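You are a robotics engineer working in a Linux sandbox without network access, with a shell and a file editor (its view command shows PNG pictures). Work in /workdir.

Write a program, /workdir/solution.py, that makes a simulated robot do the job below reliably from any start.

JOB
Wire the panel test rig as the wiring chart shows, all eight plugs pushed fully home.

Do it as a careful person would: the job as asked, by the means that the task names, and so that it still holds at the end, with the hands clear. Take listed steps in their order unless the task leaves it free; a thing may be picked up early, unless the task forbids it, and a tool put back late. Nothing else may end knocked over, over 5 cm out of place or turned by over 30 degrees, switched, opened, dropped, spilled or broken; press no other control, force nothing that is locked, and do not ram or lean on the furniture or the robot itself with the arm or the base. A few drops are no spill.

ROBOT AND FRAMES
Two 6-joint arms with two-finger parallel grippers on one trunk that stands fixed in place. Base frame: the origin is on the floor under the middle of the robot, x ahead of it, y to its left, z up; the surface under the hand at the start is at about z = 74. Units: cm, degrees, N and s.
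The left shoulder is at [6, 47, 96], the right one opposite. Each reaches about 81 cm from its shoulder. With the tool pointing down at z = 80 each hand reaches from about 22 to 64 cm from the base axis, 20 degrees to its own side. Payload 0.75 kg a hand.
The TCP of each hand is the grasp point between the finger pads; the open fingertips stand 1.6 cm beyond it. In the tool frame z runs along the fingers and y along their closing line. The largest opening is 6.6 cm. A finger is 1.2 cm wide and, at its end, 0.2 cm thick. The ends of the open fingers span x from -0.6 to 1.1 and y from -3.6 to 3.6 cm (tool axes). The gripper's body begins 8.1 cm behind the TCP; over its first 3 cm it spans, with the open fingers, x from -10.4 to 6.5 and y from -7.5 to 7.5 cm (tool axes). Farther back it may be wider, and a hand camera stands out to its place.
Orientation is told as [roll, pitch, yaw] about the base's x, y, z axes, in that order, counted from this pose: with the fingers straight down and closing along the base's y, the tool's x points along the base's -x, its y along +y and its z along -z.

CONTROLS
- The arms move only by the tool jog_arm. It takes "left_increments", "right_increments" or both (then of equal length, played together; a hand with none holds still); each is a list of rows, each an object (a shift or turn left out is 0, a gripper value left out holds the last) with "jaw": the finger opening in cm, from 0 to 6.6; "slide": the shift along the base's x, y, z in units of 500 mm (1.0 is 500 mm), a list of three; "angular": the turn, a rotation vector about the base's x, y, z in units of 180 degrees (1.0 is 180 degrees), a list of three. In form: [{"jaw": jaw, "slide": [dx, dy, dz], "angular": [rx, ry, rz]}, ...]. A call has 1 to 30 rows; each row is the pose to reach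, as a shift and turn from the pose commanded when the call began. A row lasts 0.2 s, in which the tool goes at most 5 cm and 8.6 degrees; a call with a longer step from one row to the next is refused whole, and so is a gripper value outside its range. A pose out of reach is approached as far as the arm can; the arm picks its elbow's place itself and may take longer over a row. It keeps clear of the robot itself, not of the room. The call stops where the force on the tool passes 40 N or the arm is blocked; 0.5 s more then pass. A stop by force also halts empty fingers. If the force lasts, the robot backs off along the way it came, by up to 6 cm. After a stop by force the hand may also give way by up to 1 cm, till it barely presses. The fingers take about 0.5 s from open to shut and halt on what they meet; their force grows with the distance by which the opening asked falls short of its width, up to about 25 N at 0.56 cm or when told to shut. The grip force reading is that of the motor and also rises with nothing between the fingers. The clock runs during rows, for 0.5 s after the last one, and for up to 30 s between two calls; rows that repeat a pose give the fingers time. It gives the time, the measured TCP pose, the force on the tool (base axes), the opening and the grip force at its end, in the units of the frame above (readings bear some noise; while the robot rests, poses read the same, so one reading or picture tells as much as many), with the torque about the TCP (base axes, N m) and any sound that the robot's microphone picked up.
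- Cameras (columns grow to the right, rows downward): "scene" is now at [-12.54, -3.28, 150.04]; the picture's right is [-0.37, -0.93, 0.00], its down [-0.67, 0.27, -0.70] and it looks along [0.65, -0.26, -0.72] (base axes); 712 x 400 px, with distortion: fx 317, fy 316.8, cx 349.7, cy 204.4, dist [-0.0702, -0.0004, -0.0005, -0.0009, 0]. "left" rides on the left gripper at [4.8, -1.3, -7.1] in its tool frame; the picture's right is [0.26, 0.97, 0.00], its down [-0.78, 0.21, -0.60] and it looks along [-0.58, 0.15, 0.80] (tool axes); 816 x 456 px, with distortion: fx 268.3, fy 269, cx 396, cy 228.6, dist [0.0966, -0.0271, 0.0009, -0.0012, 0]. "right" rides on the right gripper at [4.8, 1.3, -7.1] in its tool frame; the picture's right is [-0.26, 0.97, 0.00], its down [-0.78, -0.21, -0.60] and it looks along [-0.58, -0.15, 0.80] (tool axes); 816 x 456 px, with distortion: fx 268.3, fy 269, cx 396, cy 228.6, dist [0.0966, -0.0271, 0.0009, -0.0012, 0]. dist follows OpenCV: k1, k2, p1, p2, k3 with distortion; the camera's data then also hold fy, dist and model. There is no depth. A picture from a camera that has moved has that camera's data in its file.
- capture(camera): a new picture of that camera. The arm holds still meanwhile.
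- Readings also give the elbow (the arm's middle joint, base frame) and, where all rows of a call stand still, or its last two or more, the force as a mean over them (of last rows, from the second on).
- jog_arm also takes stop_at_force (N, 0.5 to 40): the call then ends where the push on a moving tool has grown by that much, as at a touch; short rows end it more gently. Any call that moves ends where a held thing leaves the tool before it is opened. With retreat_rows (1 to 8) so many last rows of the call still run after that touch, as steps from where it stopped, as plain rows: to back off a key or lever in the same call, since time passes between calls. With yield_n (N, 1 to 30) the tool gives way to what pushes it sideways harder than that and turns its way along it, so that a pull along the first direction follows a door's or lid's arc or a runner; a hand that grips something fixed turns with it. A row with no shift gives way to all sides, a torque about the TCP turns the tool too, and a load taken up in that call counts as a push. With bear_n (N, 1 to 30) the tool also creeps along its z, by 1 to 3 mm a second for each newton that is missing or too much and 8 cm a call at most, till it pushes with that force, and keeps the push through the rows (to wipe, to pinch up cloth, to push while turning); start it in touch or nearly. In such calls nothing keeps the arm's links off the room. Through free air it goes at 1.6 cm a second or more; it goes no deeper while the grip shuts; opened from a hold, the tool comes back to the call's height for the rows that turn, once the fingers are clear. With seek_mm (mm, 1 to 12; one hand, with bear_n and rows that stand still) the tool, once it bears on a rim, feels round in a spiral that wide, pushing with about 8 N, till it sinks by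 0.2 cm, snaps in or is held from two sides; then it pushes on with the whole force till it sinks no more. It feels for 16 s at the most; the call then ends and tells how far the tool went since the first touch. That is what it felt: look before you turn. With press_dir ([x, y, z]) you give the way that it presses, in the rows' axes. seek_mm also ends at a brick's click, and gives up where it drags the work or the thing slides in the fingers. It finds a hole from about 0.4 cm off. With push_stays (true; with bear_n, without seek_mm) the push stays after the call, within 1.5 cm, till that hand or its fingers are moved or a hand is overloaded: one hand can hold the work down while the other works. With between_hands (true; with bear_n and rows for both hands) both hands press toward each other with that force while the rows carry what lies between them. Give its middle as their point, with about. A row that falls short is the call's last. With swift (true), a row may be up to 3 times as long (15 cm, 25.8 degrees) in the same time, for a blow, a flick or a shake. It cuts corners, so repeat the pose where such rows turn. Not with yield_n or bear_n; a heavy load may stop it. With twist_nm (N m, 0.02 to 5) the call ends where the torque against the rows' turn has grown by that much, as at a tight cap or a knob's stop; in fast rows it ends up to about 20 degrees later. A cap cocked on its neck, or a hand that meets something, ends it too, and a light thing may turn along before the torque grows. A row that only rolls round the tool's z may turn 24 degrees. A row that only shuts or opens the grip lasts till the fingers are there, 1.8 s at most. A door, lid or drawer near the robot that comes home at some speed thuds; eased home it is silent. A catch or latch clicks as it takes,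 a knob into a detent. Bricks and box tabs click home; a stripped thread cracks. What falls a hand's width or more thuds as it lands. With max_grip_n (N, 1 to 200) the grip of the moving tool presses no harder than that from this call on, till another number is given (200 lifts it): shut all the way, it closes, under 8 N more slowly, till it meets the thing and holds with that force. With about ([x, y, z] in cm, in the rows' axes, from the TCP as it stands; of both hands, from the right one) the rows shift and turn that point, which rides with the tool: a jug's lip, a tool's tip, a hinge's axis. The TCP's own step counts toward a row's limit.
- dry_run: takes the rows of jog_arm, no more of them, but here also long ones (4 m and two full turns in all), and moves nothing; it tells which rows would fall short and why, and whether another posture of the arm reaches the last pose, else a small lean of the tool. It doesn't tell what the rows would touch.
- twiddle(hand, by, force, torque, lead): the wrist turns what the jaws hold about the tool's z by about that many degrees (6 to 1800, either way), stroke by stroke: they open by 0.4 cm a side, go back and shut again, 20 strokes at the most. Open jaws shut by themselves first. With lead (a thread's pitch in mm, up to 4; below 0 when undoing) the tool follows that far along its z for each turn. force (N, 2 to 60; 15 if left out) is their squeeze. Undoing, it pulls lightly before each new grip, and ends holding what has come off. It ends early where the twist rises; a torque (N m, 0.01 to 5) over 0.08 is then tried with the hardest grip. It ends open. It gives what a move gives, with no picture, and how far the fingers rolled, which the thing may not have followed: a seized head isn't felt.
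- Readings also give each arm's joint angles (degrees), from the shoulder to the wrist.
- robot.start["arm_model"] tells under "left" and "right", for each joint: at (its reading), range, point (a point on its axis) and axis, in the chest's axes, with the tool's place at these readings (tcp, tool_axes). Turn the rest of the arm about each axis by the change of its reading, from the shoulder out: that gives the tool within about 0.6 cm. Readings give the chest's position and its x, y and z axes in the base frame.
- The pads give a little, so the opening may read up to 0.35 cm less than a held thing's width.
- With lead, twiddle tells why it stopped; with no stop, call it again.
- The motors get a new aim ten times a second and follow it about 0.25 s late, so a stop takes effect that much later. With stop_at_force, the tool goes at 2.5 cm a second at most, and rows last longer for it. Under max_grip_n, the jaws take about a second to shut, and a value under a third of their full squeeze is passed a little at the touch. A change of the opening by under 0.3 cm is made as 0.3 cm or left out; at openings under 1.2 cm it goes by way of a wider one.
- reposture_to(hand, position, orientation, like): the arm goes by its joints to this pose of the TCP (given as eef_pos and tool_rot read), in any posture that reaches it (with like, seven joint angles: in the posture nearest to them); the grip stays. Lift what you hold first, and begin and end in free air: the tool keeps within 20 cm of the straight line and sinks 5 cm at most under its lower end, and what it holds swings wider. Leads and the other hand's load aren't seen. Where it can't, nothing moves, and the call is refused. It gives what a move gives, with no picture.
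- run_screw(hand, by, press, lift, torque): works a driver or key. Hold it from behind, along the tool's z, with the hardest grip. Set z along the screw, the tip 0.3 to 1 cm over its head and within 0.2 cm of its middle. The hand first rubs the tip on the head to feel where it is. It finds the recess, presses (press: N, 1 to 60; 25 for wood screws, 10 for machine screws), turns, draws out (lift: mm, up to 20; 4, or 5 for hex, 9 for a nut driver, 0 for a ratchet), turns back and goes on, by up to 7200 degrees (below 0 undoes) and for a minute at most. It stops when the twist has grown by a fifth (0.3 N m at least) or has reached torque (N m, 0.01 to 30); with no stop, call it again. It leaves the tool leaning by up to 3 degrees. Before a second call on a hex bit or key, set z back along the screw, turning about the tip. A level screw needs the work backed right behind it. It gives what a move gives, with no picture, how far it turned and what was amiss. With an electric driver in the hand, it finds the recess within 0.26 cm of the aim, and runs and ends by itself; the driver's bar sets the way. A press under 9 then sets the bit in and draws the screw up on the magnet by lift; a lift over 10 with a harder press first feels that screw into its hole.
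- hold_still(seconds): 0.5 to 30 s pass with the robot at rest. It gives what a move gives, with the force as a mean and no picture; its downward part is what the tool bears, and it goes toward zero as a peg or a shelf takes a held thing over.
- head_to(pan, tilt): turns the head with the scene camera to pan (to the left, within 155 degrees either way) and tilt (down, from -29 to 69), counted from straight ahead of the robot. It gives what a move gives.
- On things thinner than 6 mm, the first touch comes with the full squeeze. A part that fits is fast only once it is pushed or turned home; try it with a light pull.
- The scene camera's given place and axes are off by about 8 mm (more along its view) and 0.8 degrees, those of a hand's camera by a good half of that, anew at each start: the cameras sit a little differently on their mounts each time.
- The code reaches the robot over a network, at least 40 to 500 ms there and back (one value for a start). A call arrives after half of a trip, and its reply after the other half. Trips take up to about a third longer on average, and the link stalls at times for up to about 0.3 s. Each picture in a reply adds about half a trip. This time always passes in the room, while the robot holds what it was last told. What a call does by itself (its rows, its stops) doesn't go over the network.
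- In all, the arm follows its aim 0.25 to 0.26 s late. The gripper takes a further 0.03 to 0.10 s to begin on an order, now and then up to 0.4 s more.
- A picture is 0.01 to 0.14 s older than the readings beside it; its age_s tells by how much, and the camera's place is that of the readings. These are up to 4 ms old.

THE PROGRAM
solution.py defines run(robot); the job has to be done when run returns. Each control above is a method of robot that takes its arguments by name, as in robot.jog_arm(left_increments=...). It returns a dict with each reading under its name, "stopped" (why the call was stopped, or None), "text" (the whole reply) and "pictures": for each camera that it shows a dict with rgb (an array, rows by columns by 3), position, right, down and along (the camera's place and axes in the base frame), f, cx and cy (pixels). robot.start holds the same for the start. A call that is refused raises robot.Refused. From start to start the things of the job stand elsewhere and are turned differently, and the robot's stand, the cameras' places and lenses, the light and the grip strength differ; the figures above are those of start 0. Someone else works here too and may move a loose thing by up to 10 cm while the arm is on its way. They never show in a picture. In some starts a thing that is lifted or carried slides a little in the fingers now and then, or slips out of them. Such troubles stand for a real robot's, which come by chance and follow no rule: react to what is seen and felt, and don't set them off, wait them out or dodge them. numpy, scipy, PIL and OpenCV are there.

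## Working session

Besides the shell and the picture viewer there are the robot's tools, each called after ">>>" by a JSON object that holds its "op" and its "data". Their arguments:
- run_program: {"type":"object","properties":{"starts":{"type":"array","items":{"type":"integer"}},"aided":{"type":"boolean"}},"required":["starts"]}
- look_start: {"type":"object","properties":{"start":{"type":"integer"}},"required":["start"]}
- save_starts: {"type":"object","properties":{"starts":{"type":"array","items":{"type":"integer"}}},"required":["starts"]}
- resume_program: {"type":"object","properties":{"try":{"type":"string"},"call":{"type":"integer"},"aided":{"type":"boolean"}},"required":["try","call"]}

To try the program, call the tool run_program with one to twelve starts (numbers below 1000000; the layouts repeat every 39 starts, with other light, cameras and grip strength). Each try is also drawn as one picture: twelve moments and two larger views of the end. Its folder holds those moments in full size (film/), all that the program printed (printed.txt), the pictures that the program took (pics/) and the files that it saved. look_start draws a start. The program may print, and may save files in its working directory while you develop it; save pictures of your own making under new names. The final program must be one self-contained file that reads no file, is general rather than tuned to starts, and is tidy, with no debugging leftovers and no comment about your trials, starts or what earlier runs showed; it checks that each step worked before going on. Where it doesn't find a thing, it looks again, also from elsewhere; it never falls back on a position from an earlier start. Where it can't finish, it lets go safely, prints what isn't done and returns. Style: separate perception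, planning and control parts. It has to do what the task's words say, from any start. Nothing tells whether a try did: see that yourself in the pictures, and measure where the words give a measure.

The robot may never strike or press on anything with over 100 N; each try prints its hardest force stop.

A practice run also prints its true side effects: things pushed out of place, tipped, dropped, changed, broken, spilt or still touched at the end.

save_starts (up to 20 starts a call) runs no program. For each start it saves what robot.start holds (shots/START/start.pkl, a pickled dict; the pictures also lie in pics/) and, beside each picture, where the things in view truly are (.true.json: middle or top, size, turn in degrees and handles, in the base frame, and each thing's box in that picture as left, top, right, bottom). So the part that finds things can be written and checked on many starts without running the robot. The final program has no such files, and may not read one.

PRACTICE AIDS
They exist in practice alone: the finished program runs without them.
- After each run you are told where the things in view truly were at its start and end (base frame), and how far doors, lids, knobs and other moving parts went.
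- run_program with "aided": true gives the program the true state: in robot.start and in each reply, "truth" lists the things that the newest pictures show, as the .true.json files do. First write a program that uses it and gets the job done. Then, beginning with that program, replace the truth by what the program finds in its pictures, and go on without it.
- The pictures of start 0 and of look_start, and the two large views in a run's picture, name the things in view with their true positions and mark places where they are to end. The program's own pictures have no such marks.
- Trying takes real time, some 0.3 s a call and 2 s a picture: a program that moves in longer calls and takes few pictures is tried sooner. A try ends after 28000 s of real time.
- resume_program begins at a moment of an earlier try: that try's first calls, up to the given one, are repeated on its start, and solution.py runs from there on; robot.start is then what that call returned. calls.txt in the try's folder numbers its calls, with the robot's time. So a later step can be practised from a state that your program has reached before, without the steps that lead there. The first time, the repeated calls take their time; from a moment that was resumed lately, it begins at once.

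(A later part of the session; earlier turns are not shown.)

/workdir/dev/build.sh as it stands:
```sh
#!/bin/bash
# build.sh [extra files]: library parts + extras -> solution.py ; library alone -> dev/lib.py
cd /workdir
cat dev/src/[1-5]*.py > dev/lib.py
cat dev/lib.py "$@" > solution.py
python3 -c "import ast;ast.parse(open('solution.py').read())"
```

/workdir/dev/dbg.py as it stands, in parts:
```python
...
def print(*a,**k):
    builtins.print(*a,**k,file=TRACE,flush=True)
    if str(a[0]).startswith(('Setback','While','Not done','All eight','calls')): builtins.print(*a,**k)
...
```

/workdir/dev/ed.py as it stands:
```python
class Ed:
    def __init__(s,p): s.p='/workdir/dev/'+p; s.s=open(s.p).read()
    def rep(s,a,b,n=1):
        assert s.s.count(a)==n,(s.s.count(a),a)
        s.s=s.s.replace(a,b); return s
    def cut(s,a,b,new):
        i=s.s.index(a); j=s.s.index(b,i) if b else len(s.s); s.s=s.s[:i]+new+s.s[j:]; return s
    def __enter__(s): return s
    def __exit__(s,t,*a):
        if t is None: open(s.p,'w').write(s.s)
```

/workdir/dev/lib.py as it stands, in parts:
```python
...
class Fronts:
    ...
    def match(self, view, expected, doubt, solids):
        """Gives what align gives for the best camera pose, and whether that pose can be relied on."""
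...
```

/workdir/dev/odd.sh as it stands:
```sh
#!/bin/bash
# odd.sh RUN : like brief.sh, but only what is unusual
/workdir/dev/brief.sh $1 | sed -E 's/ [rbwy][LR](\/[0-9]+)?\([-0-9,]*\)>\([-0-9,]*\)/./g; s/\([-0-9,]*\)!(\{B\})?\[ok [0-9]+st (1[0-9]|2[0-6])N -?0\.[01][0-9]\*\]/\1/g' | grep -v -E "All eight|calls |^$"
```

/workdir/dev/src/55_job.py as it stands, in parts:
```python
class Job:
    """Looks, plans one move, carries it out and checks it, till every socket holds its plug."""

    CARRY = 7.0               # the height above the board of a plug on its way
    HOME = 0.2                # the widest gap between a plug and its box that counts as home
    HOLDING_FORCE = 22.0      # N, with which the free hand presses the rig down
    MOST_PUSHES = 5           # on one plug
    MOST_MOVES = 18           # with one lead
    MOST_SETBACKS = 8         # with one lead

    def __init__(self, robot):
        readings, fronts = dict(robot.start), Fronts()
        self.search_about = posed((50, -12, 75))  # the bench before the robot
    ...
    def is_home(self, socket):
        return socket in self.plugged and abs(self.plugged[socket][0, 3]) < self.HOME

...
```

```bash
cd /workdir && sed -n 50,78p runs/032_start7/trace.txt | cut -c1-220; cat > dev/t42.py <<'E'
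import glob,re,os,numpy as np,sys
rows=[]
for d in sorted(glob.glob('runs/02[1-9]*')+glob.glob('runs/03*')):
    f=d+'/trace.txt' if os.path.exists(d+'/trace.txt') else d+'/printed.txt'
    if not os.path.exists(f): continue
    for l in open(f):
        g=re.match(r'\s+inspect (\w+) \((\S+) (\S+) (\S+) \| (\S+) (\S+) (\S+)\) q(\S+) (.*)',l)
        if g and float(g[8])>.7:
            y=float(g[3]); T=[[float(a) for a in t] for t in re.findall(r'\((\S+) (\S+) (\S+)\|(\S+) (\S+)\)',g[9])]
            T=[t for t in T if abs(t[1]-y)<.6 and t[2]>2.5]
            rows.append((float(g[2]),g[1],y,d[5:],T[0][0]+1.4-(0.25 if g[1]=='yellow' else 0) if T else np.nan,float(g[6]),float(g[7]),float(g[8])))
rows.sort()
print(len(rows))
for r in rows[:45]: print('%.2f %s %.1f %s true %.2f pitch %.1f yaw %.1f q%.2f'%r)
for c in ('red','yellow','blue','white'):
    A=np.array([(r[0],r[4]) for r in rows if r[1]==c]); print(c,np.percentile(A[:,0],[1,5,50,95,99]),np.nanpercentile(A[:,1],[1,5,50,95,99]))
E
python3 dev/t42.py
```

```text
   inspect blue (0.07 -1.80 3.18 | 0.6 0.6 0.4) q1.00 TRUE (-1.42 -1.77 3.30|0 87) (-8.92 -7.20 0.60|-9 90)
   #94 pic24 l like 0.954 ink 3.8 [ 0.02  0.02  0.02 -0.01 -0.03 -0.01] 
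   #95 pic25 r like 0.944 ink 7.4 [ 0.11  0.01  0.11 -0.02  0.03  0.04] 
#95 t=199 pic25 survey r(-6.5,13.4,-1,q1.0) r(-6.5,4.5,0,q1.0) b(-7.5,-7.5,-9,q1.0) r(-6.5,13.6,1,q0.9) r(-6.5,4.6,1,q1.0) y(-6.5,-31.5,-2,q1.0) y(-6.5,-22.5,-1,q1.0) b(-7.5,-7.4,-9,q1.0) w(-1.4,-5.2,-24,q1.0) w(-6.3,-13
MOVE white right lean 20 (-1.39 -5.16 0.60 | 0.0 0.0 -24.3) -> (0.00 -7.20 3.20 | 0.0 0.0 0.0) end 0
   #97 pic26 r like 0.980 ink 7.1 [-0.02  0.   -0.03 -0.   -0.01 -0.03] 
   hover (-1.45 -5.23 0.60 | 0.1 -0.0 -25.1) q0.99 TRUE (-2.67 -4.59 0.60|-25 90) (-7.62 -13.28 0.60|-17 90)
Setback: the white plug had to be drawn away from another.
   #112 pic27 r like 0.979 ink 16.8 [-0.04  0.07 -0.   -0.   -0.   -0.01] 
   inspect blue (-0.28 -1.79 3.20 | -0.4 -0.2 -1.1) q0.94 TRUE (-1.62 -1.67 3.00|-2 95) (-8.92 -7.20 0.60|-9 90)
   #114 pic28 l like 0.961 ink 3.8 [-0.01  0.01 -0.04  0.01 -0.01 -0.  ] 
   #115 pic29 r like 0.955 ink 7.4 [-0.01 -0.04 -0.02  0.01 -0.    0.02] 
#115 t=239 pic29 survey r(-6.5,13.5,-1,q1.0) r(-6.5,4.5,0,q1.0) r(-18.4,3.6,-163,q0.6) b(-7.5,-7.4,-9,q1.0) w(-5.8,-5.8,-34,q0.9) r(-6.4,13.6,2,q0.9) r(-6.6,4.6,1,q1.0) y(-6.5,-31.5,-1,q1.0) y(-6.5,-22.6,-2,q1.0) b(-7.5,
MOVE white right lean 20 (-5.61 -5.76 0.60 | 0.1 0.0 -32.7) -> (0.00 -7.20 3.20 | 0.0 0.0 0.0) end 0
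   #117 pic30 r like 0.947 ink 12.5 [-0.03 -0.03  0.02  0.02 -0.   -0.01] 
   hover (-5.82 -5.72 0.60 | 0.0 0.1 -33.6) q0.97 TRUE (-6.96 -4.87 0.60|-33 90) (-7.52 -13.28 0.60|-23 90)
   #124 took gap 1.49 held [ 0.   -0.37  0.    0.24  0.   -0.18]
   #127 pic31 r like 0.986 ink 5.1 [ 0.07  0.02 -0.03 -0.01  0.02 -0.01] 
   heldfit q0.90
   held change [-0.   -0.27  0.   -0.02  0.   -0.04] plug (-2.58 -7.51 2.92 | -0.3 0.3 -0.1) TRUE (-3.92 -7.51 2.90|1 90) (-8.12 -13.09 0.60|-8 90)
   creep (-1.21 -7.15 3.19)   creep (-1.06 -7.35 3.14)   creep (-0.83 -7.22 3.18)   before press (-0.83 -7.22 3.18 | -0.5 0.1 0.2) F 4
   #137 press True -0.74/9 -0.67/11 -0.52/14 -0.47/18 -0.16/15* -0.15/5 (-0.15 -7.22 3.23 | 0.4 -0.1 -0.4) 1.49
   #141 pic32 r like 0.863 ink 14.0 [-0.01  0.   -0.03 -0.03 -0.01  0.02] 
   inspect white (-0.08 -7.20 3.21 | 3.6 -0.4 0.2) q0.97 TRUE (-1.52 -7.17 3.20|0 89) (-8.12 -13.19 0.60|-2 90)
   #142 ['heard: thud']
   #144 pic33 r like 0.977 ink 15.6 [-0.02  0.02  0.09  0.02 -0.03 -0.02] 
   inspect blue (-0.22 -1.81 3.20 | 0.9 -0.1 0.9) q1.00 TRUE (-1.62 -1.77 3.20|1 91) (-13.54 -11.98 0.70|16 86)
Not done: red plug in supply OUT, red plug in tester DC IN, yellow plug in keypad OUT, yellow plug in tester KEYS, blue plug in tester SIGNAL, blue plug in panel SIGNAL, white plug in panel LAMP.
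calls 145 MB 180 pics 33 cpu 27 time 301.7
600
-0.69 red 27.5 021_start46 true -0.43 pitch -0.6 yaw 0.4 q1.00
-0.58 red 27.5 024_start74 true -0.63 pitch -0.4 yaw 2.7 q1.00
-0.55 yellow 17.5 023_start67 true -0.71 pitch 0.0 yaw 0.2 q1.00
-0.46 yellow 17.5 021_start53 true -0.30 pitch 0.3 yaw 1.2 q1.00
-0.29 white -7.2 031_start142 true -0.22 pitch -1.8 yaw -1.0 q0.95
-0.28 blue -1.8 032_start7 true -0.22 pitch -0.2 yaw -1.1 q0.94
-0.22 blue -1.8 032_start7 true -0.22 pitch -0.1 yaw 0.9 q1.00
-0.20 blue -18.0 025_start90 true -0.34 pitch 0.3 yaw -0.3 q1.00
-0.14 blue -17.9 025_start82 true -0.04 pitch -1.1 yaw -3.8 q1.00
-0.12 blue -1.8 024_start73 true -0.22 pitch 0.5 yaw -0.7 q1.00
-0.08 blue -18.0 022_start57 true -0.15 pitch -1.0 yaw -2.4 q1.00
-0.08 white -25.0 031_start142 true -0.11 pitch -0.2 yaw -0.8 q0.97
-0.08 white -7.2 032_start7 true -0.12 pitch -0.4 yaw 0.2 q0.97
-0.08 white -7.2 021_start61 true -0.05 pitch -0.4 yaw 0.4 q0.92
-0.07 blue -18.0 025_start82 true -0.04 pitch 0.2 yaw 0.3 q1.00
-0.07 blue -18.0 025_start88 true -0.24 pitch 0.4 yaw -0.5 q1.00
-0.07 blue -18.0 023_start63 true -0.15 pitch -0.3 yaw -0.8 q0.91
-0.06 blue -18.0 022_start57 true -0.05 pitch -0.1 yaw -0.0 q1.00
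-0.06 blue -18.0 022_start62 true 0.02 pitch -0.2 yaw 0.3 q1.00
-0.06 blue -18.0 025_start82 true -0.04 pitch 0.2 yaw -0.5 q1.00
-0.06 blue -1.8 024_start73 true -0.01 pitch -0.9 yaw 3.5 q1.00
-0.06 blue -1.8 024_start75 true -0.08 pitch 0.5 yaw -0.1 q1.00
-0.06 white -25.0 021_start66 true 0.22 pitch -0.3 yaw 0.5 q0.95
-0.06 white -7.2 021_start61 true -0.05 pitch -0.4 yaw 0.3 q0.92
-0.05 blue -18.0 024_start75 true 0.08 pitch -0.1 yaw -1.0 q0.97
-0.05 blue -1.8 024_start82 true -0.02 pitch 0.1 yaw 0.6 q0.96
-0.05 red 9.0 024_start75 true -0.06 pitch -0.1 yaw -0.1 q1.00
-0.05 red 27.5 025_start82 true -0.13 pitch -0.0 yaw 1.2 q1.00
-0.05 white -25.0 023_start64 true -0.05 pitch -0.3 yaw 0.5 q0.93
-0.05 white -7.2 021_start45 true -0.02 pitch -0.3 yaw 0.4 q0.95
-0.04 blue -18.0 021_start46 true -0.14 pitch -0.2 yaw -1.0 q1.00
-0.04 blue -18.0 022_start54 true -0.06 pitch -0.2 yaw -0.9 q1.00
-0.04 blue -18.0 024_start73 true -0.04 pitch -0.2 yaw -1.4 q1.00
-0.04 blue -18.0 025_start88 true -0.04 pitch -0.6 yaw -2.2 q1.00
-0.04 blue -1.8 024_start73 true -0.12 pitch 0.2 yaw -0.3 q1.00
-0.04 white -7.2 023_start63 true -0.05 pitch -0.4 yaw 0.2 q0.99
-0.03 blue -18.0 021_start45 true -0.04 pitch -0.0 yaw 0.3 q1.00
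-0.03 blue -18.0 023_start63 true -0.15 pitch -0.1 yaw -0.4 q1.00
-0.03 blue -18.0 025_start89 true 0.05 pitch -0.1 yaw -1.0 q1.00
-0.03 blue -18.0 023_start67 true 0.00 pitch -0.2 yaw -0.7 q1.00
-0.03 blue -18.0 022_start62 true -0.07 pitch -0.2 yaw -0.4 q1.00
-0.03 blue -18.0 024_start75 true 0.08 pitch -0.1 yaw -0.0 q1.00
-0.03 blue -18.0 024_start77 true -0.05 pitch 0.1 yaw -1.2 q1.00
-0.03 blue -18.0 023_start69 true -0.02 pitch -0.3 yaw -0.8 q1.00
-0.03 blue -18.0 023_start72 true 0.05 pitch -0.1 yaw -0.8 q0.99
red [-0.2885 -0.03    0.01    0.03    0.04  ] [-0.342 -0.2    0.01   0.14   0.27 ]
yellow [-0.2268 -0.0035  0.01    0.03    0.03  ] [-0.2523 -0.151   0.      0.1     0.1523]
blue [-0.2064 -0.066   0.01    0.06    0.07  ] [-0.2332 -0.15   -0.02    0.08    0.14  ]
white [-0.08 -0.05  0.    0.05  0.06] [-0.218 -0.15  -0.01   0.1    0.13 ]
```

```bash
cd /workdir && cat dev/sheet.py; python3 dev/sheet.py 032_start7 26 27 30 31 32 33
```

```text
import sys,glob,os
from PIL import Image, ImageDraw
d=glob.glob('runs/'+sys.argv[1]+'*')[0]
files=[f for f in sorted(glob.glob(f'{d}/pics/*.png'),key=lambda f:int(f.split('/')[-1].split('_')[0])) if '/000_' not in f]
ns=[int(a) for a in sys.argv[2:]]
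h=320
W=Image.new('RGB',(816*2,h*((len(ns)+1)//2)))
for i,n in enumerate(ns):
    im=Image.open(files[n-1]).convert('RGB').crop((0,0,816,h)); ImageDraw.Draw(im).text((4,4),f'pic{n} '+os.path.basename(files[n-1]),fill=(255,255,0))
    W.paste(im,((i%2)*816,(i//2)*h))
W.save('dev/sheet.png')
```

View /workdir/dev/sheet.png

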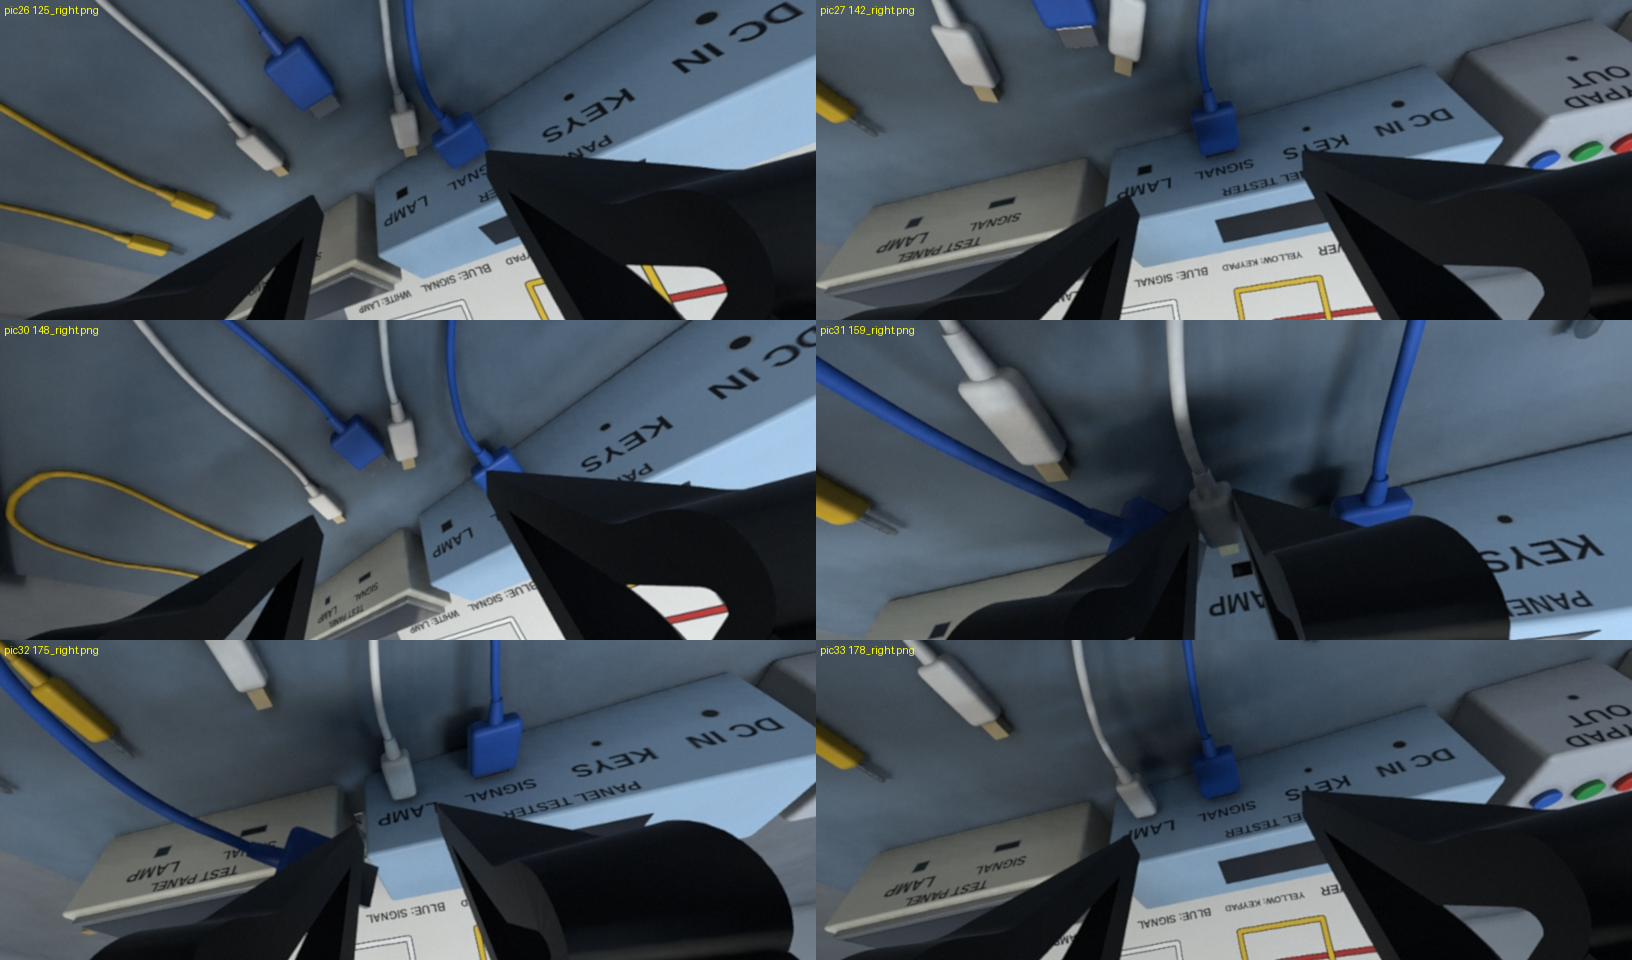

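```bash
cd /workdir/dev && python3 - <<'E'
from ed import Ed
with Ed('src/55_job.py') as e:
    e.rep("and abs(self.plugged[socket][0, 3]) < self.HOME","and -self.plugged[socket][0, 3] < self.HOME")
    e.rep("    HOME = 0.2                #","    HOME = 0.11               #")
E
cd /workdir && dev/build.sh dev/dbg.py
```

```text
(no output)
```

>>> {"op": "run_program", "data": {"starts": [142,145,146,147,148,149,150,151], "aided": true}}

```text
start 142: the program ran to its end; ended at 769 s after 426 calls; force stops 0; side effects: none; picture: runs/033_start142/film.png
truly, at the start (base frame, cm): blue signal lead middle [28.7, 9.5, 75.3]; blue plug middle [38.8, 14.0, 75.6], turned -90.0 degrees; blue plug middle [38.8, 5.0, 75.6], turned -90.0 degrees; red power lead middle [28.7, -8.5, 75.3]; red plug middle [38.9, -4.0, 75.6], turned -90.0 degrees; red plug middle [38.9, -13.0, 75.6], turned -90.0 degrees; white lamp lead middle [28.7, -26.5, 75.3]; white plug middle [38.8, -22.0, 75.6], turned -90.0 degrees; white plug middle [38.8, -31.0, 75.6], turned -90.0 degrees; yellow keypad lead middle [28.7, -44.5, 75.3]; yellow plug middle [39.1, -40.0, 75.6], turned -90.0 degrees; yellow plug middle [39.1, -49.0, 75.6], turned -90.0 degrees; panel test rig middle [37.8, -17.5, 78.3], turned -90.0 degrees; wiring chart middle [66.4, -10.4, 87.3], turned -92.0 degrees
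truly, at the end (base frame, cm): blue signal lead middle [35.8, -28.0, 76.6]; blue plug middle [45.5, -19.4, 78.2], turned -90.0 degrees; blue plug middle [45.5, -35.5, 78.2], turned -90.0 degrees; red power lead middle [35.9, 0.7, 76.4]; red plug middle [45.5, 9.9, 78.2], turned -89.0 degrees; red plug middle [45.5, -8.5, 78.2], turned -91.0 degrees; white lamp lead middle [35.8, -33.2, 76.7]; white plug middle [45.4, -24.8, 78.2], turned -90.0 degrees; white plug middle [45.5, -42.6, 78.2], turned -90.0 degrees; yellow keypad lead middle [35.6, -6.9, 76.6]; yellow plug middle [45.7, -0.1, 78.2], turned -90.0 degrees; yellow plug middle [45.7, -13.7, 78.2], turned -90.0 degrees; panel test rig middle [37.9, -17.6, 78.3], turned -90.0 degrees
All eight plugs are home.
calls 426 MB 179 pics 85 cpu 44 time 768.5

start 145: the program ran to its end; ended at 868 s after 439 calls; force stops 0; side effects: none; picture: runs/033_start145/film.png
truly, at the start (base frame, cm): blue signal lead middle [33.7, 20.0, 75.3]; blue plug middle [44.0, 24.2, 75.6], turned -92.0 degrees; blue plug middle [43.8, 15.2, 75.6], turned -91.0 degrees; red power lead middle [33.2, 2.0, 75.3]; red plug middle [43.6, 6.2, 75.6], turned -92.0 degrees; red plug middle [43.3, -2.8, 75.6], turned -91.0 degrees; white lamp lead middle [32.8, -16.0, 75.3]; white plug middle [43.1, -11.8, 75.6], turned -92.0 degrees; white plug middle [42.8, -20.8, 75.6], turned -91.0 degrees; yellow keypad lead middle [32.3, -34.0, 75.3]; yellow plug middle [42.9, -29.8, 75.6], turned -92.0 degrees; yellow plug middle [42.6, -38.8, 75.6], turned -91.0 degrees; panel test rig middle [42.1, -7.2, 78.3], turned -91.0 degrees; wiring chart middle [71.7, -14.8, 87.3], turned -87.0 degrees
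truly, at the end (base frame, cm): blue signal lead middle [40.2, -17.6, 76.5]; blue plug middle [50.1, -9.4, 78.2], turned -89.0 degrees; blue plug middle [49.8, -25.5, 78.2], turned -93.0 degrees; red power lead middle [41.0, 10.9, 76.4]; red plug middle [50.7, 19.9, 78.2], turned -90.0 degrees; red plug middle [50.4, 1.5, 78.2], turned -91.0 degrees; white lamp lead middle [40.3, -23.3, 76.8]; white plug middle [50.1, -14.8, 78.2], turned -91.0 degrees; white plug middle [49.7, -32.5, 78.3], turned -91.0 degrees; yellow keypad lead middle [40.4, 3.2, 76.5]; yellow plug middle [50.7, 9.9, 78.2], turned -91.0 degrees; yellow plug middle [50.5, -3.8, 78.2], turned -91.0 degrees; panel test rig middle [42.6, -7.4, 78.3], turned -91.0 degrees
All eight plugs are home.
calls 439 MB 177 pics 83 cpu 44 time 868.0

start 146: the program ran to its end; ended at 634 s after 378 calls; force stops 0; side effects: none; picture: runs/033_start146/film.png
truly, at the start (base frame, cm): blue signal lead middle [33.4, 25.6, 75.3]; blue plug middle [43.6, 30.1, 75.6], turned -90.0 degrees; blue plug middle [43.6, 21.1, 75.6], turned -90.0 degrees; red power lead middle [33.4, 7.6, 75.3]; red plug middle [43.6, 12.1, 75.6], turned -90.0 degrees; red plug middle [43.6, 3.1, 75.6], turned -90.0 degrees; white lamp lead middle [33.4, -10.4, 75.3]; white plug middle [43.6, -5.9, 75.6], turned -90.0 degrees; white plug middle [43.5, -14.9, 75.6], turned -90.0 degrees; yellow keypad lead middle [33.3, -28.4, 75.3]; yellow plug middle [43.8, -23.9, 75.6], turned -90.0 degrees; yellow plug middle [43.8, -32.9, 75.6], turned -90.0 degrees; panel test rig middle [42.5, -1.4, 78.3], turned -90.0 degrees; wiring chart middle [73.8, -8.3, 87.3], turned -86.0 degrees
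truly, at the end (base frame, cm): blue signal lead middle [40.6, -11.6, 76.5]; blue plug middle [50.4, -3.2, 78.2], turned -89.0 degrees; blue plug middle [50.3, -19.3, 78.2], turned -91.0 degrees; red power lead middle [41.2, 17.0, 76.4]; red plug middle [50.8, 26.1, 78.2], turned -89.0 degrees; red plug middle [50.6, 7.7, 78.2], turned -92.0 degrees; white lamp lead middle [40.7, -17.1, 76.6]; white plug middle [50.4, -8.5, 78.2], turned -91.0 degrees; white plug middle [50.2, -26.3, 78.2], turned -91.0 degrees; yellow keypad lead middle [40.7, 9.5, 76.6]; yellow plug middle [50.9, 16.2, 78.2], turned -90.0 degrees; yellow plug middle [50.8, 2.5, 78.2], turned -91.0 degrees; panel test rig middle [42.9, -1.2, 78.3], turned -91.0 degrees
All eight plugs are home.
calls 378 MB 175 pics 77 cpu 46 time 633.7

start 147: the program ran to its end; ended at 744 s after 373 calls; force stops 0; side effects: none; picture: runs/033_start147/film.png
truly, at the start (base frame, cm): blue signal lead middle [38.5, 10.5, 75.3]; blue plug middle [48.8, 14.7, 75.6], turned -92.0 degrees; blue plug middle [48.5, 5.7, 75.6], turned -92.0 degrees; red power lead middle [38.0, -7.5, 75.3]; red plug middle [48.3, -3.3, 75.6], turned -92.0 degrees; red plug middle [48.1, -12.3, 75.6], turned -92.0 degrees; white lamp lead middle [37.5, -25.5, 75.3]; white plug middle [47.8, -21.3, 75.6], turned -92.0 degrees; white plug middle [47.5, -30.3, 75.6], turned -92.0 degrees; yellow keypad lead middle [37.0, -43.5, 75.3]; yellow plug middle [47.5, -39.3, 75.6], turned -92.0 degrees; yellow plug middle [47.3, -48.3, 75.6], turned -92.0 degrees; panel test rig middle [46.9, -16.8, 78.3], turned -92.0 degrees
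truly, at the end (base frame, cm): blue signal lead middle [44.8, -27.1, 76.5]; blue plug middle [54.8, -18.8, 78.2], turned -91.0 degrees; blue plug middle [54.2, -34.9, 78.2], turned -92.0 degrees; red power lead middle [46.1, 1.7, 76.3]; red plug middle [56.0, 10.5, 78.2], turned -92.0 degrees; red plug middle [55.3, -7.9, 78.2], turned -93.0 degrees; white lamp lead middle [44.7, -32.4, 76.6]; white plug middle [54.6, -24.1, 78.2], turned -92.0 degrees; white plug middle [53.9, -41.9, 78.2], turned -92.0 degrees; yellow keypad lead middle [45.4, -5.9, 76.7]; yellow plug middle [55.8, 0.5, 78.2], turned -91.0 degrees; yellow plug middle [55.3, -13.2, 78.2], turned -92.0 degrees; panel test rig middle [47.4, -16.6, 78.3], turned -92.0 degrees
All eight plugs are home.
calls 373 MB 180 pics 77 cpu 50 time 744.2

start 148: the program ran to its end; ended at 663 s after 356 calls; force stops 0; side effects: none; picture: runs/033_start148/film.png
truly, at the start (base frame, cm): blue signal lead middle [38.0, 10.6, 75.3]; blue plug middle [48.3, 14.9, 75.6], turned -91.0 degrees; blue plug middle [48.2, 5.9, 75.6], turned -91.0 degrees; red power lead middle [37.8, -7.5, 75.3]; red plug middle [48.0, -3.1, 75.6], turned -91.0 degrees; red plug middle [47.9, -12.1, 75.6], turned -91.0 degrees; white lamp lead middle [37.5, -25.4, 75.3]; white plug middle [47.7, -21.1, 75.6], turned -91.0 degrees; white plug middle [47.6, -30.1, 75.6], turned -91.0 degrees; yellow keypad lead middle [37.2, -43.4, 75.3]; yellow plug middle [47.7, -39.1, 75.6], turned -91.0 degrees; yellow plug middle [47.5, -48.1, 75.6], turned -91.0 degrees; panel test rig middle [46.7, -16.6, 78.3], turned -91.0 degrees
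truly, at the end (base frame, cm): blue signal lead middle [44.4, -26.9, 76.5]; blue plug middle [54.3, -18.5, 78.2], turned -91.0 degrees; blue plug middle [54.0, -34.7, 78.2], turned -91.0 degrees; red power lead middle [45.1, 1.7, 76.4]; red plug middle [54.8, 10.8, 78.2], turned -90.0 degrees; red plug middle [54.5, -7.7, 78.2], turned -91.0 degrees; white lamp lead middle [44.4, -32.4, 76.7]; white plug middle [54.2, -23.9, 78.2], turned -91.0 degrees; white plug middle [53.9, -41.7, 78.2], turned -91.0 degrees; yellow keypad lead middle [44.6, -5.9, 76.7]; yellow plug middle [54.9, 0.8, 78.2], turned -91.0 degrees; yellow plug middle [54.6, -12.9, 78.2], turned -91.0 degrees; panel test rig middle [46.8, -16.6, 78.3], turned -91.0 degrees
All eight plugs are home.
calls 356 MB 176 pics 77 cpu 47 time 662.5

start 149: the program ran to its end; ended at 893 s after 494 calls; force stops 0; side effects: none; picture: runs/033_start149/film.png
truly, at the start (base frame, cm): blue signal lead middle [29.9, 16.2, 75.3]; blue plug middle [40.2, 20.4, 75.6], turned -91.0 degrees; blue plug middle [40.0, 11.4, 75.6], turned -91.0 degrees; red power lead middle [29.5, -1.9, 75.3]; red plug middle [39.8, 2.4, 75.6], turned -91.0 degrees; red plug middle [39.6, -6.6, 75.6], turned -91.0 degrees; white lamp lead middle [29.1, -19.8, 75.3]; white plug middle [39.3, -15.6, 75.6], turned -91.0 degrees; white plug middle [39.1, -24.6, 75.6], turned -91.0 degrees; yellow keypad lead middle [28.6, -37.8, 75.3]; yellow plug middle [39.2, -33.6, 75.6], turned -91.0 degrees; yellow plug middle [38.9, -42.6, 75.6], turned -91.0 degrees; panel test rig middle [38.4, -11.1, 78.3], turned -91.0 degrees; wiring chart middle [68.2, -4.0, 87.3], turned -86.0 degrees
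truly, at the end (base frame, cm): blue signal lead middle [36.7, -20.8, 76.4]; blue plug middle [46.8, -13.0, 78.2], turned -92.0 degrees; blue plug middle [46.1, -29.1, 78.2], turned -93.0 degrees; red power lead middle [38.2, 7.6, 76.5]; red plug middle [48.0, 16.4, 78.2], turned -94.0 degrees; red plug middle [47.3, -2.1, 78.2], turned -93.0 degrees; white lamp lead middle [36.6, -26.7, 76.6]; white plug middle [46.6, -18.4, 78.1], turned -92.0 degrees; white plug middle [45.8, -36.1, 78.2], turned -93.0 degrees; yellow keypad lead middle [37.5, -0.1, 76.5]; yellow plug middle [47.9, 6.3, 78.2], turned -92.0 degrees; yellow plug middle [47.3, -7.4, 78.2], turned -93.0 degrees; panel test rig middle [39.4, -10.8, 78.3], turned -92.0 degrees
All eight plugs are home.
calls 494 MB 180 pics 96 cpu 49 time 892.5

start 150: the program ran to its end; ended at 576 s after 325 calls; force stops 0; side effects: none; picture: runs/033_start150/film.png
truly, at the start (base frame, cm): blue signal lead middle [32.8, 4.2, 75.3]; blue plug middle [43.0, 8.8, 75.6], turned -90.0 degrees; blue plug middle [43.0, -0.2, 75.6], turned -90.0 degrees; red power lead middle [32.9, -13.8, 75.3]; red plug middle [43.1, -9.2, 75.6], turned -90.0 degrees; red plug middle [43.1, -18.2, 75.6], turned -90.0 degrees; white lamp lead middle [32.9, -31.8, 75.3]; white plug middle [43.1, -27.2, 75.6], turned -90.0 degrees; white plug middle [43.1, -36.2, 75.6], turned -90.0 degrees; yellow keypad lead middle [33.0, -49.8, 75.3]; yellow plug middle [43.4, -45.2, 75.6], turned -90.0 degrees; yellow plug middle [43.4, -54.2, 75.6], turned -90.0 degrees; panel test rig middle [42.0, -22.7, 78.3], turned -90.0 degrees
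truly, at the end (base frame, cm): blue signal lead middle [39.9, -33.1, 76.5]; blue plug middle [49.6, -24.5, 78.2], turned -90.0 degrees; blue plug middle [49.7, -40.7, 78.2], turned -90.0 degrees; red power lead middle [40.0, -4.4, 76.5]; red plug middle [49.5, 4.8, 78.2], turned -89.0 degrees; red plug middle [49.6, -13.7, 78.2], turned -90.0 degrees; white lamp lead middle [40.0, -38.6, 76.6]; white plug middle [49.6, -29.9, 78.2], turned -90.0 degrees; white plug middle [49.7, -47.7, 78.2], turned -90.0 degrees; yellow keypad lead middle [39.7, -12.2, 76.5]; yellow plug middle [49.8, -5.2, 78.2], turned -90.0 degrees; yellow plug middle [49.9, -18.9, 78.2], turned -90.0 degrees; panel test rig middle [42.1, -22.7, 78.3], turned -90.0 degrees
All eight plugs are home.
calls 325 MB 180 pics 71 cpu 40 time 575.4

start 151: the program ran to its end; ended at 667 s after 342 calls; force stops 0; side effects: none; picture: runs/033_start151/film.png
truly, at the start (base frame, cm): blue signal lead middle [28.1, 16.2, 75.3]; blue plug middle [38.4, 20.5, 75.6], turned -91.0 degrees; blue plug middle [38.2, 11.5, 75.6], turned -91.0 degrees; red power lead middle [27.8, -1.8, 75.3]; red plug middle [38.1, 2.5, 75.6], turned -91.0 degrees; red plug middle [37.9, -6.5, 75.6], turned -91.0 degrees; white lamp lead middle [27.4, -19.8, 75.3]; white plug middle [37.7, -15.5, 75.6], turned -91.0 degrees; white plug middle [37.5, -24.5, 75.6], turned -91.0 degrees; yellow keypad lead middle [27.0, -37.8, 75.3]; yellow plug middle [37.5, -33.5, 75.6], turned -91.0 degrees; yellow plug middle [37.4, -42.5, 75.6], turned -91.0 degrees; panel test rig middle [36.7, -11.0, 78.3], turned -91.0 degrees; wiring chart middle [69.1, -5.4, 87.3], turned -95.0 degrees
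truly, at the end (base frame, cm): blue signal lead middle [34.4, -21.4, 76.5]; blue plug middle [44.3, -13.0, 78.2], turned -91.0 degrees; blue plug middle [43.9, -29.1, 78.2], turned -91.0 degrees; red power lead middle [35.2, 7.3, 76.4]; red plug middle [44.9, 16.3, 78.2], turned -91.0 degrees; red plug middle [44.5, -2.1, 78.2], turned -92.0 degrees; white lamp lead middle [34.4, -26.8, 76.8]; white plug middle [44.2, -18.4, 78.2], turned -91.0 degrees; white plug middle [43.8, -36.1, 78.3], turned -91.0 degrees; yellow keypad lead middle [34.6, -0.5, 76.5]; yellow plug middle [44.9, 6.3, 78.2], turned -91.0 degrees; yellow plug middle [44.6, -7.4, 78.2], turned -91.0 degrees; panel test rig middle [36.8, -11.0, 78.3], turned -91.0 degrees
All eight plugs are home.
calls 342 MB 181 pics 74 cpu 42 time 666.9
```

```bash
cd /workdir && dev/odd.sh 033 | sed -E 's/<pic[0-9]+ like[^>]*>//g' | cut -c1-600; python3 dev/t38.py 033
```

```text
== 033_start142
 rR wR.... bR(-5,-3,0)![ok 7st 32N -0.08]<insp -0.14 q1.00>{B}[ok 3st 10N -0.04*] bR{B} rL{B}... yR{B} yR wR{B}<insp -0.13 q1.00>{B}[ok 7st 32N 0.04]
== 033_start145
 rR(-6,5,-0)!
     #36 ['heard: snap', 'stopped in row 3 (right hand): the arm was blocked; the commanded pose is now the measured one']
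[ok 8st 22N -0.03*] wR.... bR(-5,-2,-7)![ok 9st 25N 0.48]{B}[ok 4st 6N 0.08*] bR{B} rL{B}... yR(-15,-19,-37)!{B}[ok 8st 28N 0.04*] yL{B} wR{B}<insp -0.13 q1.00>{B}
     #410 ['stopped in row 3 (right hand): the arm was blocked; the commanded pose is now the measured one']
[ok 9st 15N 0.04]
== 033_start146
 rL wR.... bR bR/30 rL(-6,13,-8)![ok 8st 22N 0.66*].... yL{B} yL{B} wR{B}
== 033_start147
 rR(-6,5,0)![ok 8st 28N 0.00*] wR.... bR bR. rL(-15,22,54)![ok 9st 24N 0.69*]... yR{B} yR wR{B}
== 033_start148
 rR wR.... bR bR. rL... yR yR wR
== 033_start149
 rR wR.... bR(-5,-2,-9)![ok 7st 30N 0.15*] bR rL(-6,14,-2)![ok 8st 25N 0.54]<insp -0.13 q1.00>{B}[ok 3st 2N -0.04*]... yR{B} yL{B} wR{B}<insp -0.13 q0.99>{B}[ok 8st 34N 0.05]<insp -0.13 q0.95>{B}[ok 8st 34N 0.07]<insp -0.14 q1.00>{B}[ok 11st 23N 0.67]
== 033_start150
 rR wR... bR(-10,18,24)!<held -5deg 0.02 0.03>[ok 6st 24N 0.00*] bR rR... yR yR wR
== 033_start151
 rR wR.... bR bR rL... yR yL wR
key n | peak dy dz pitch yaw Fx Fy Fz
('blue', -18.0, 'right') easy 5 [ 20.6   -0.02   0.05  -0.5    0.16 -19.18  -2.48  -2.57] sd [0.03 0.03]
        hard [ 32.     0.     0.01   0.14  -0.2    0.3  -29.3   -2.85   0.4 ]
        hard [ 25.     0.    -0.06   0.22  -1.2    0.2  -24.9   -0.45  -5.15]
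        hard [ 30.     1.     0.01   0.14  -0.3    0.   -25.35  -4.55  -0.2 ]
('blue', -1.8, 'right') easy 8 [ 21.25  -0.03   0.09  -0.41  -0.04 -20.47  -4.44  -2.77] sd [0.01 0.07]
('red', 9.0, 'left') easy 1 [ 24.     0.01   0.15  -0.8   -0.2  -22.85   7.65  -4.85] sd [0. 0.]
('red', 9.0, 'right') easy 6 [ 20.83  -0.     0.07  -0.4   -0.03 -18.08  -6.27  -1.52] sd [0.03 0.06]
        hard [ 28.     1.    -0.04   0.21  -0.4   -0.4  -26.35  -6.05  -6.25]
('red', 27.5, 'left') easy 6 [ 21.5    0.03   0.11  -0.57   0.13 -20.93   4.89  -2.52] sd [0.04 0.13]
        hard [ 25.     0.     0.05   0.27  -1.4   -0.   -23.2    4.9   -5.2 ]
('red', 27.5, 'right') easy 1 [ 24.     0.01   0.04  -0.7    0.1  -21.95  -9.2    0.  ] sd [0. 0.]
('white', -25.0, 'right') easy 8 [ 21.12  -0.01   0.1   -0.48  -0.   -19.81  -1.54  -2.71] sd [0.01 0.09]
('white', -7.2, 'right') easy 8 [ 20.     0.     0.08  -0.54   0.1  -19.04  -3.17  -4.23] sd [0.02 0.05]
('yellow', 3.8, 'left') easy 1 [ 20.     0.03   0.09  -0.6    0.   -18.25   5.7   -3.05] sd [0. 0.]
('yellow', 3.8, 'right') easy 6 [ 23.17   0.01   0.03  -0.2    0.   -21.02  -6.67  -1.73] sd [0.03 0.03]
        hard [ 28.     1.    -0.02   0.13  -1.     0.3  -25.75  -5.35  -0.2 ]
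('yellow', 17.5, 'left') easy 4 [ 21.5   -0.     0.04  -0.35  -0.05 -19.96   7.95  -1.4 ] sd [0.01 0.02]
('yellow', 17.5, 'right') easy 4 [ 20.     0.04   0.07  -0.35  -0.1  -18.4   -7.07   0.22] sd [0.03 0.04]
```

```bash
cd /workdir && for s in 142 145 149; do echo == $s; grep -E "inspect|press |MOVE" runs/033_start$s/trace.txt | grep -B3 -A3 -E "inspect \w+ \(-0\.1" | sed -E 's/creep \([^)]*\) *//g' | cut -c1-230; done
```

```text
== 142
MOVE blue right lean 20 (-5.38 -3.07 0.60 | 0.3 0.0 0.2) -> (0.00 -18.00 3.20 | 0.0 0.0 0.0) end 1
   before press (-0.89 -17.99 3.14 | -0.0 0.1 0.1) F 7
   #143 press True -0.79/7 -0.72/9 -0.69/11 -0.67/16 -0.44/18 -0.30/27 -0.08/32 -0.08/8 (-0.08 -17.99 3.33 | 0.1 -0.2 0.3) 2.5
   inspect blue (-0.14 -17.99 3.20 | -0.2 0.0 -0.4) q1.00 TRUE (-5.95 1.50 0.60|36 90) (-1.55 -18.00 3.30|0 87)
   before press (-0.14 -18.10 3.20 | -0.3 0.0 -0.8) F 4
   #164 press True -0.13/6 -0.12/10 -0.06/10* -0.04/3 (-0.04 -18.04 3.19 | 0.1 -0.1 -0.2) 2.5
   inspect blue (-0.07 -17.99 3.20 | 0.5 -0.1 1.1) q1.00 TRUE (-5.95 1.40 0.60|37 90) (-1.45 -18.00 3.20|1 89)
--
   inspect white (0.01 -24.99 3.21 | 4.5 -0.4 0.5) q0.93 TRUE (-1.45 -7.20 3.20|0 91) (-1.45 -25.00 3.20|0 90)
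   inspect red (-0.03 9.00 3.20 | -0.8 -0.1 -0.8) q1.00 TRUE (-1.35 27.40 3.20|1 90) (-1.45 9.00 3.20|-1 91)
   inspect white (-0.04 -7.19 3.21 | 4.5 -0.4 0.4) q0.94 TRUE (-1.45 -7.20 3.20|0 91) (-1.45 -25.00 3.20|0 90)
   inspect blue (-0.13 -18.03 3.21 | -0.1 -1.1 3.1) q1.00 TRUE (-1.35 -1.90 3.20|0 90) (-1.55 -18.10 3.10|3 92)
   before press (-0.12 -18.09 3.21 | -0.3 -1.1 2.9) F 4
   #398 press True -0.11/7 -0.12/10 -0.04/10 -0.01/16 0.01/20 0.03/24 0.05/32 0.04/8 (0.04 -18.01 3.23 | -0.4 -0.1 0.1) 2.5
   inspect blue (0.02 -17.98 3.20 | -0.5 -0.0 -0.3) q1.00 TRUE (-1.35 -1.80 3.20|0 90) (-1.35 -17.90 3.20|0 90)
== 145
   before press (-0.82 -25.00 3.21 | -0.2 0.1 0.4) F 9
   #378 press True -0.76/8 -0.70/11 -0.58/12 -0.47/16 -0.43/22 -0.01/19* 0.01/3 (0.01 -24.98 3.43 | 0.4 -0.7 0.1) 1.48
   inspect white (0.06 -25.00 3.20 | 2.6 0.0 0.0) q0.94 TRUE (-1.42 -7.17 3.20|0 91) (-1.41 -24.97 3.30|0 87)
   inspect red (-0.13 9.02 3.20 | 29.4 0.1 -0.4) q1.00 TRUE (-1.33 27.44 3.20|1 90) (-1.51 9.03 3.20|0 91)
   before press (-0.13 8.99 3.18 | 29.8 0.2 -0.7) F -2
   #411 press True -0.13/1 -0.13/4 -0.09/5 -0.09/9 -0.03/6 -0.01/10 0.01/12 0.03/15 0.04/4 0.04/3 (0.04 9.01 3.26 | 30.2 0.0 0.2) 1.18
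   inspect red (-0.00 9.01 3.20 | 29.4 0.1 -0.2) q1.00 TRUE (-1.33 27.44 3.20|1 90) (-1.31 9.03 3.20|0 91)
== 149
MOVE red left lean 20 (-6.31 13.65 0.65 | 0.0 0.0 -1.7) -> (0.00 27.50 3.20 | 0.0 0.0 0.0) end 0
   before press (-0.98 27.50 3.15 | -0.1 0.1 -0.0) F 6
   #200 press True -0.82/8 -0.73/7 -0.68/14 -0.70/16 -0.47/14 -0.37/21 -0.33/25 0.55/22 0.54/-1 (0.54 27.55 3.45 | -0.4 -1.4 -0.0) 1.19
   inspect red (-0.13 27.51 3.19 | 2.5 0.1 0.7) q1.00 TRUE (-1.60 27.47 3.30|1 88) (-1.36 8.97 3.20|0 91)
   before press (-0.13 27.59 3.20 | 2.7 0.1 1.0) F 2
   #221 press True -0.09/0 -0.08/2 -0.03/2* -0.04/-2 (-0.04 27.54 3.17 | 0.1 0.1 -0.1) 1.21
   inspect red (-0.10 27.51 3.19 | 2.8 0.1 0.4) q1.00 TRUE (-1.50 27.48 3.20|0 90) (-1.36 8.97 3.20|0 91)
MOVE yellow right lean 20 (-6.50 -22.58 0.60 | -0.0 -0.0 -1.1) -> (-10.10 -9.47 0.60 | 0.0 0.0 22.1) end None
MOVE yellow right lean 20 (-6.50 -31.72 0.60 | -0.0 0.0 -21.2) -> (-15.04 -18.33 0.60 | 0.0 0.0 -13.6) end None
MOVE yellow right lean 20 (-10.20 -9.75 0.60 | 0.0 0.1 8.1) -> (-15.13 8.58 0.60 | 0.0 0.0 24.6) end None
--
   #361 press True -0.77/8 -0.71/8 -0.59/12 -0.48/15 -0.40/22 0.01/23* 0.02/5 (0.02 -25.02 3.28 | -0.0 -0.4 -0.1) 1.5
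   inspect white (0.01 -24.99 3.21 | 4.5 -0.3 0.3) q1.00 TRUE (-1.39 -7.24 3.20|0 90) (-1.37 -25.05 3.20|0 90)
   inspect red (0.01 9.00 3.20 | 0.5 0.1 -0.7) q1.00 TRUE (-1.50 27.38 3.20|1 91) (-1.36 8.97 3.20|-1 91)
   inspect white (-0.13 -7.19 3.39 | 0.4 -2.3 0.3) q0.99 TRUE (-1.39 -7.24 3.20|0 90) (-1.37 -25.05 3.20|0 90)
   before press (-0.13 -7.11 3.40 | 0.6 -2.3 0.3) F 4
   #395 press True -0.13/8 -0.10/12 -0.08/18 -0.05/21 -0.02/26 0.00/29 0.04/31 0.05/34 0.05/8 (0.05 -7.17 2.94 | 0.2 -0.3 0.2) 1.5
   inspect white (-0.13 -7.22 3.37 | 2.5 -1.1 4.0) q0.95 TRUE (-1.49 -7.24 3.30|4 88) (-1.37 -24.95 3.20|0 90)
   before press (-0.14 -7.17 3.38 | 2.4 -1.2 4.2) F 5
   #423 press True -0.09/10 -0.01/17 0.00/20 0.00/22 0.01/24 0.01/30 0.03/30 0.06/34 0.07/8 (0.07 -7.17 3.10 | -0.1 -0.4 0.2) 1.5
   inspect white (-0.04 -7.20 3.21 | 4.0 -0.4 0.2) q0.98 TRUE (-1.50 -7.14 3.10|0 92) (-1.47 -24.95 3.20|0 90)
   inspect red (0.00 9.00 3.20 | -0.4 0.0 -0.5) q1.00 TRUE (-1.60 27.47 3.20|1 91) (-1.46 9.07 3.20|-1 91)
   inspect blue (-0.01 -17.99 3.20 | 0.5 0.0 -0.1) q1.00 TRUE (-1.48 -1.84 3.20|1 91) (-1.42 -17.95 3.20|0 91)
   inspect blue (-0.04 -1.80 3.20 | 0.4 -0.0 0.8) q1.00 TRUE (-1.48 -1.84 3.20|1 91) (-1.42 -17.95 3.20|0 91)
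   inspect red (-0.14 27.50 3.19 | 1.3 0.0 1.1) q1.00 TRUE (-1.60 27.47 3.20|1 91) (-1.46 9.07 3.20|-1 91)
   before press (-0.14 27.44 3.19 | 1.1 0.0 1.3) F 2
   #466 press True -0.14/-0 -0.13/2 -0.13/5 -0.10/4 -0.04/7 -0.01/10 0.01/13 0.04/17 0.05/20 0.07/23 0.64/23 0.67/-9 (0.67 27.60 3.54 | -0.3 -1.5 -0.7) 1.21
   inspect red (-0.02 27.56 3.16 | 1.7 1.6 -1.2) q1.00 TRUE (-1.30 27.48 3.20|-2 89) (-1.36 8.97 3.20|-1 91)
```

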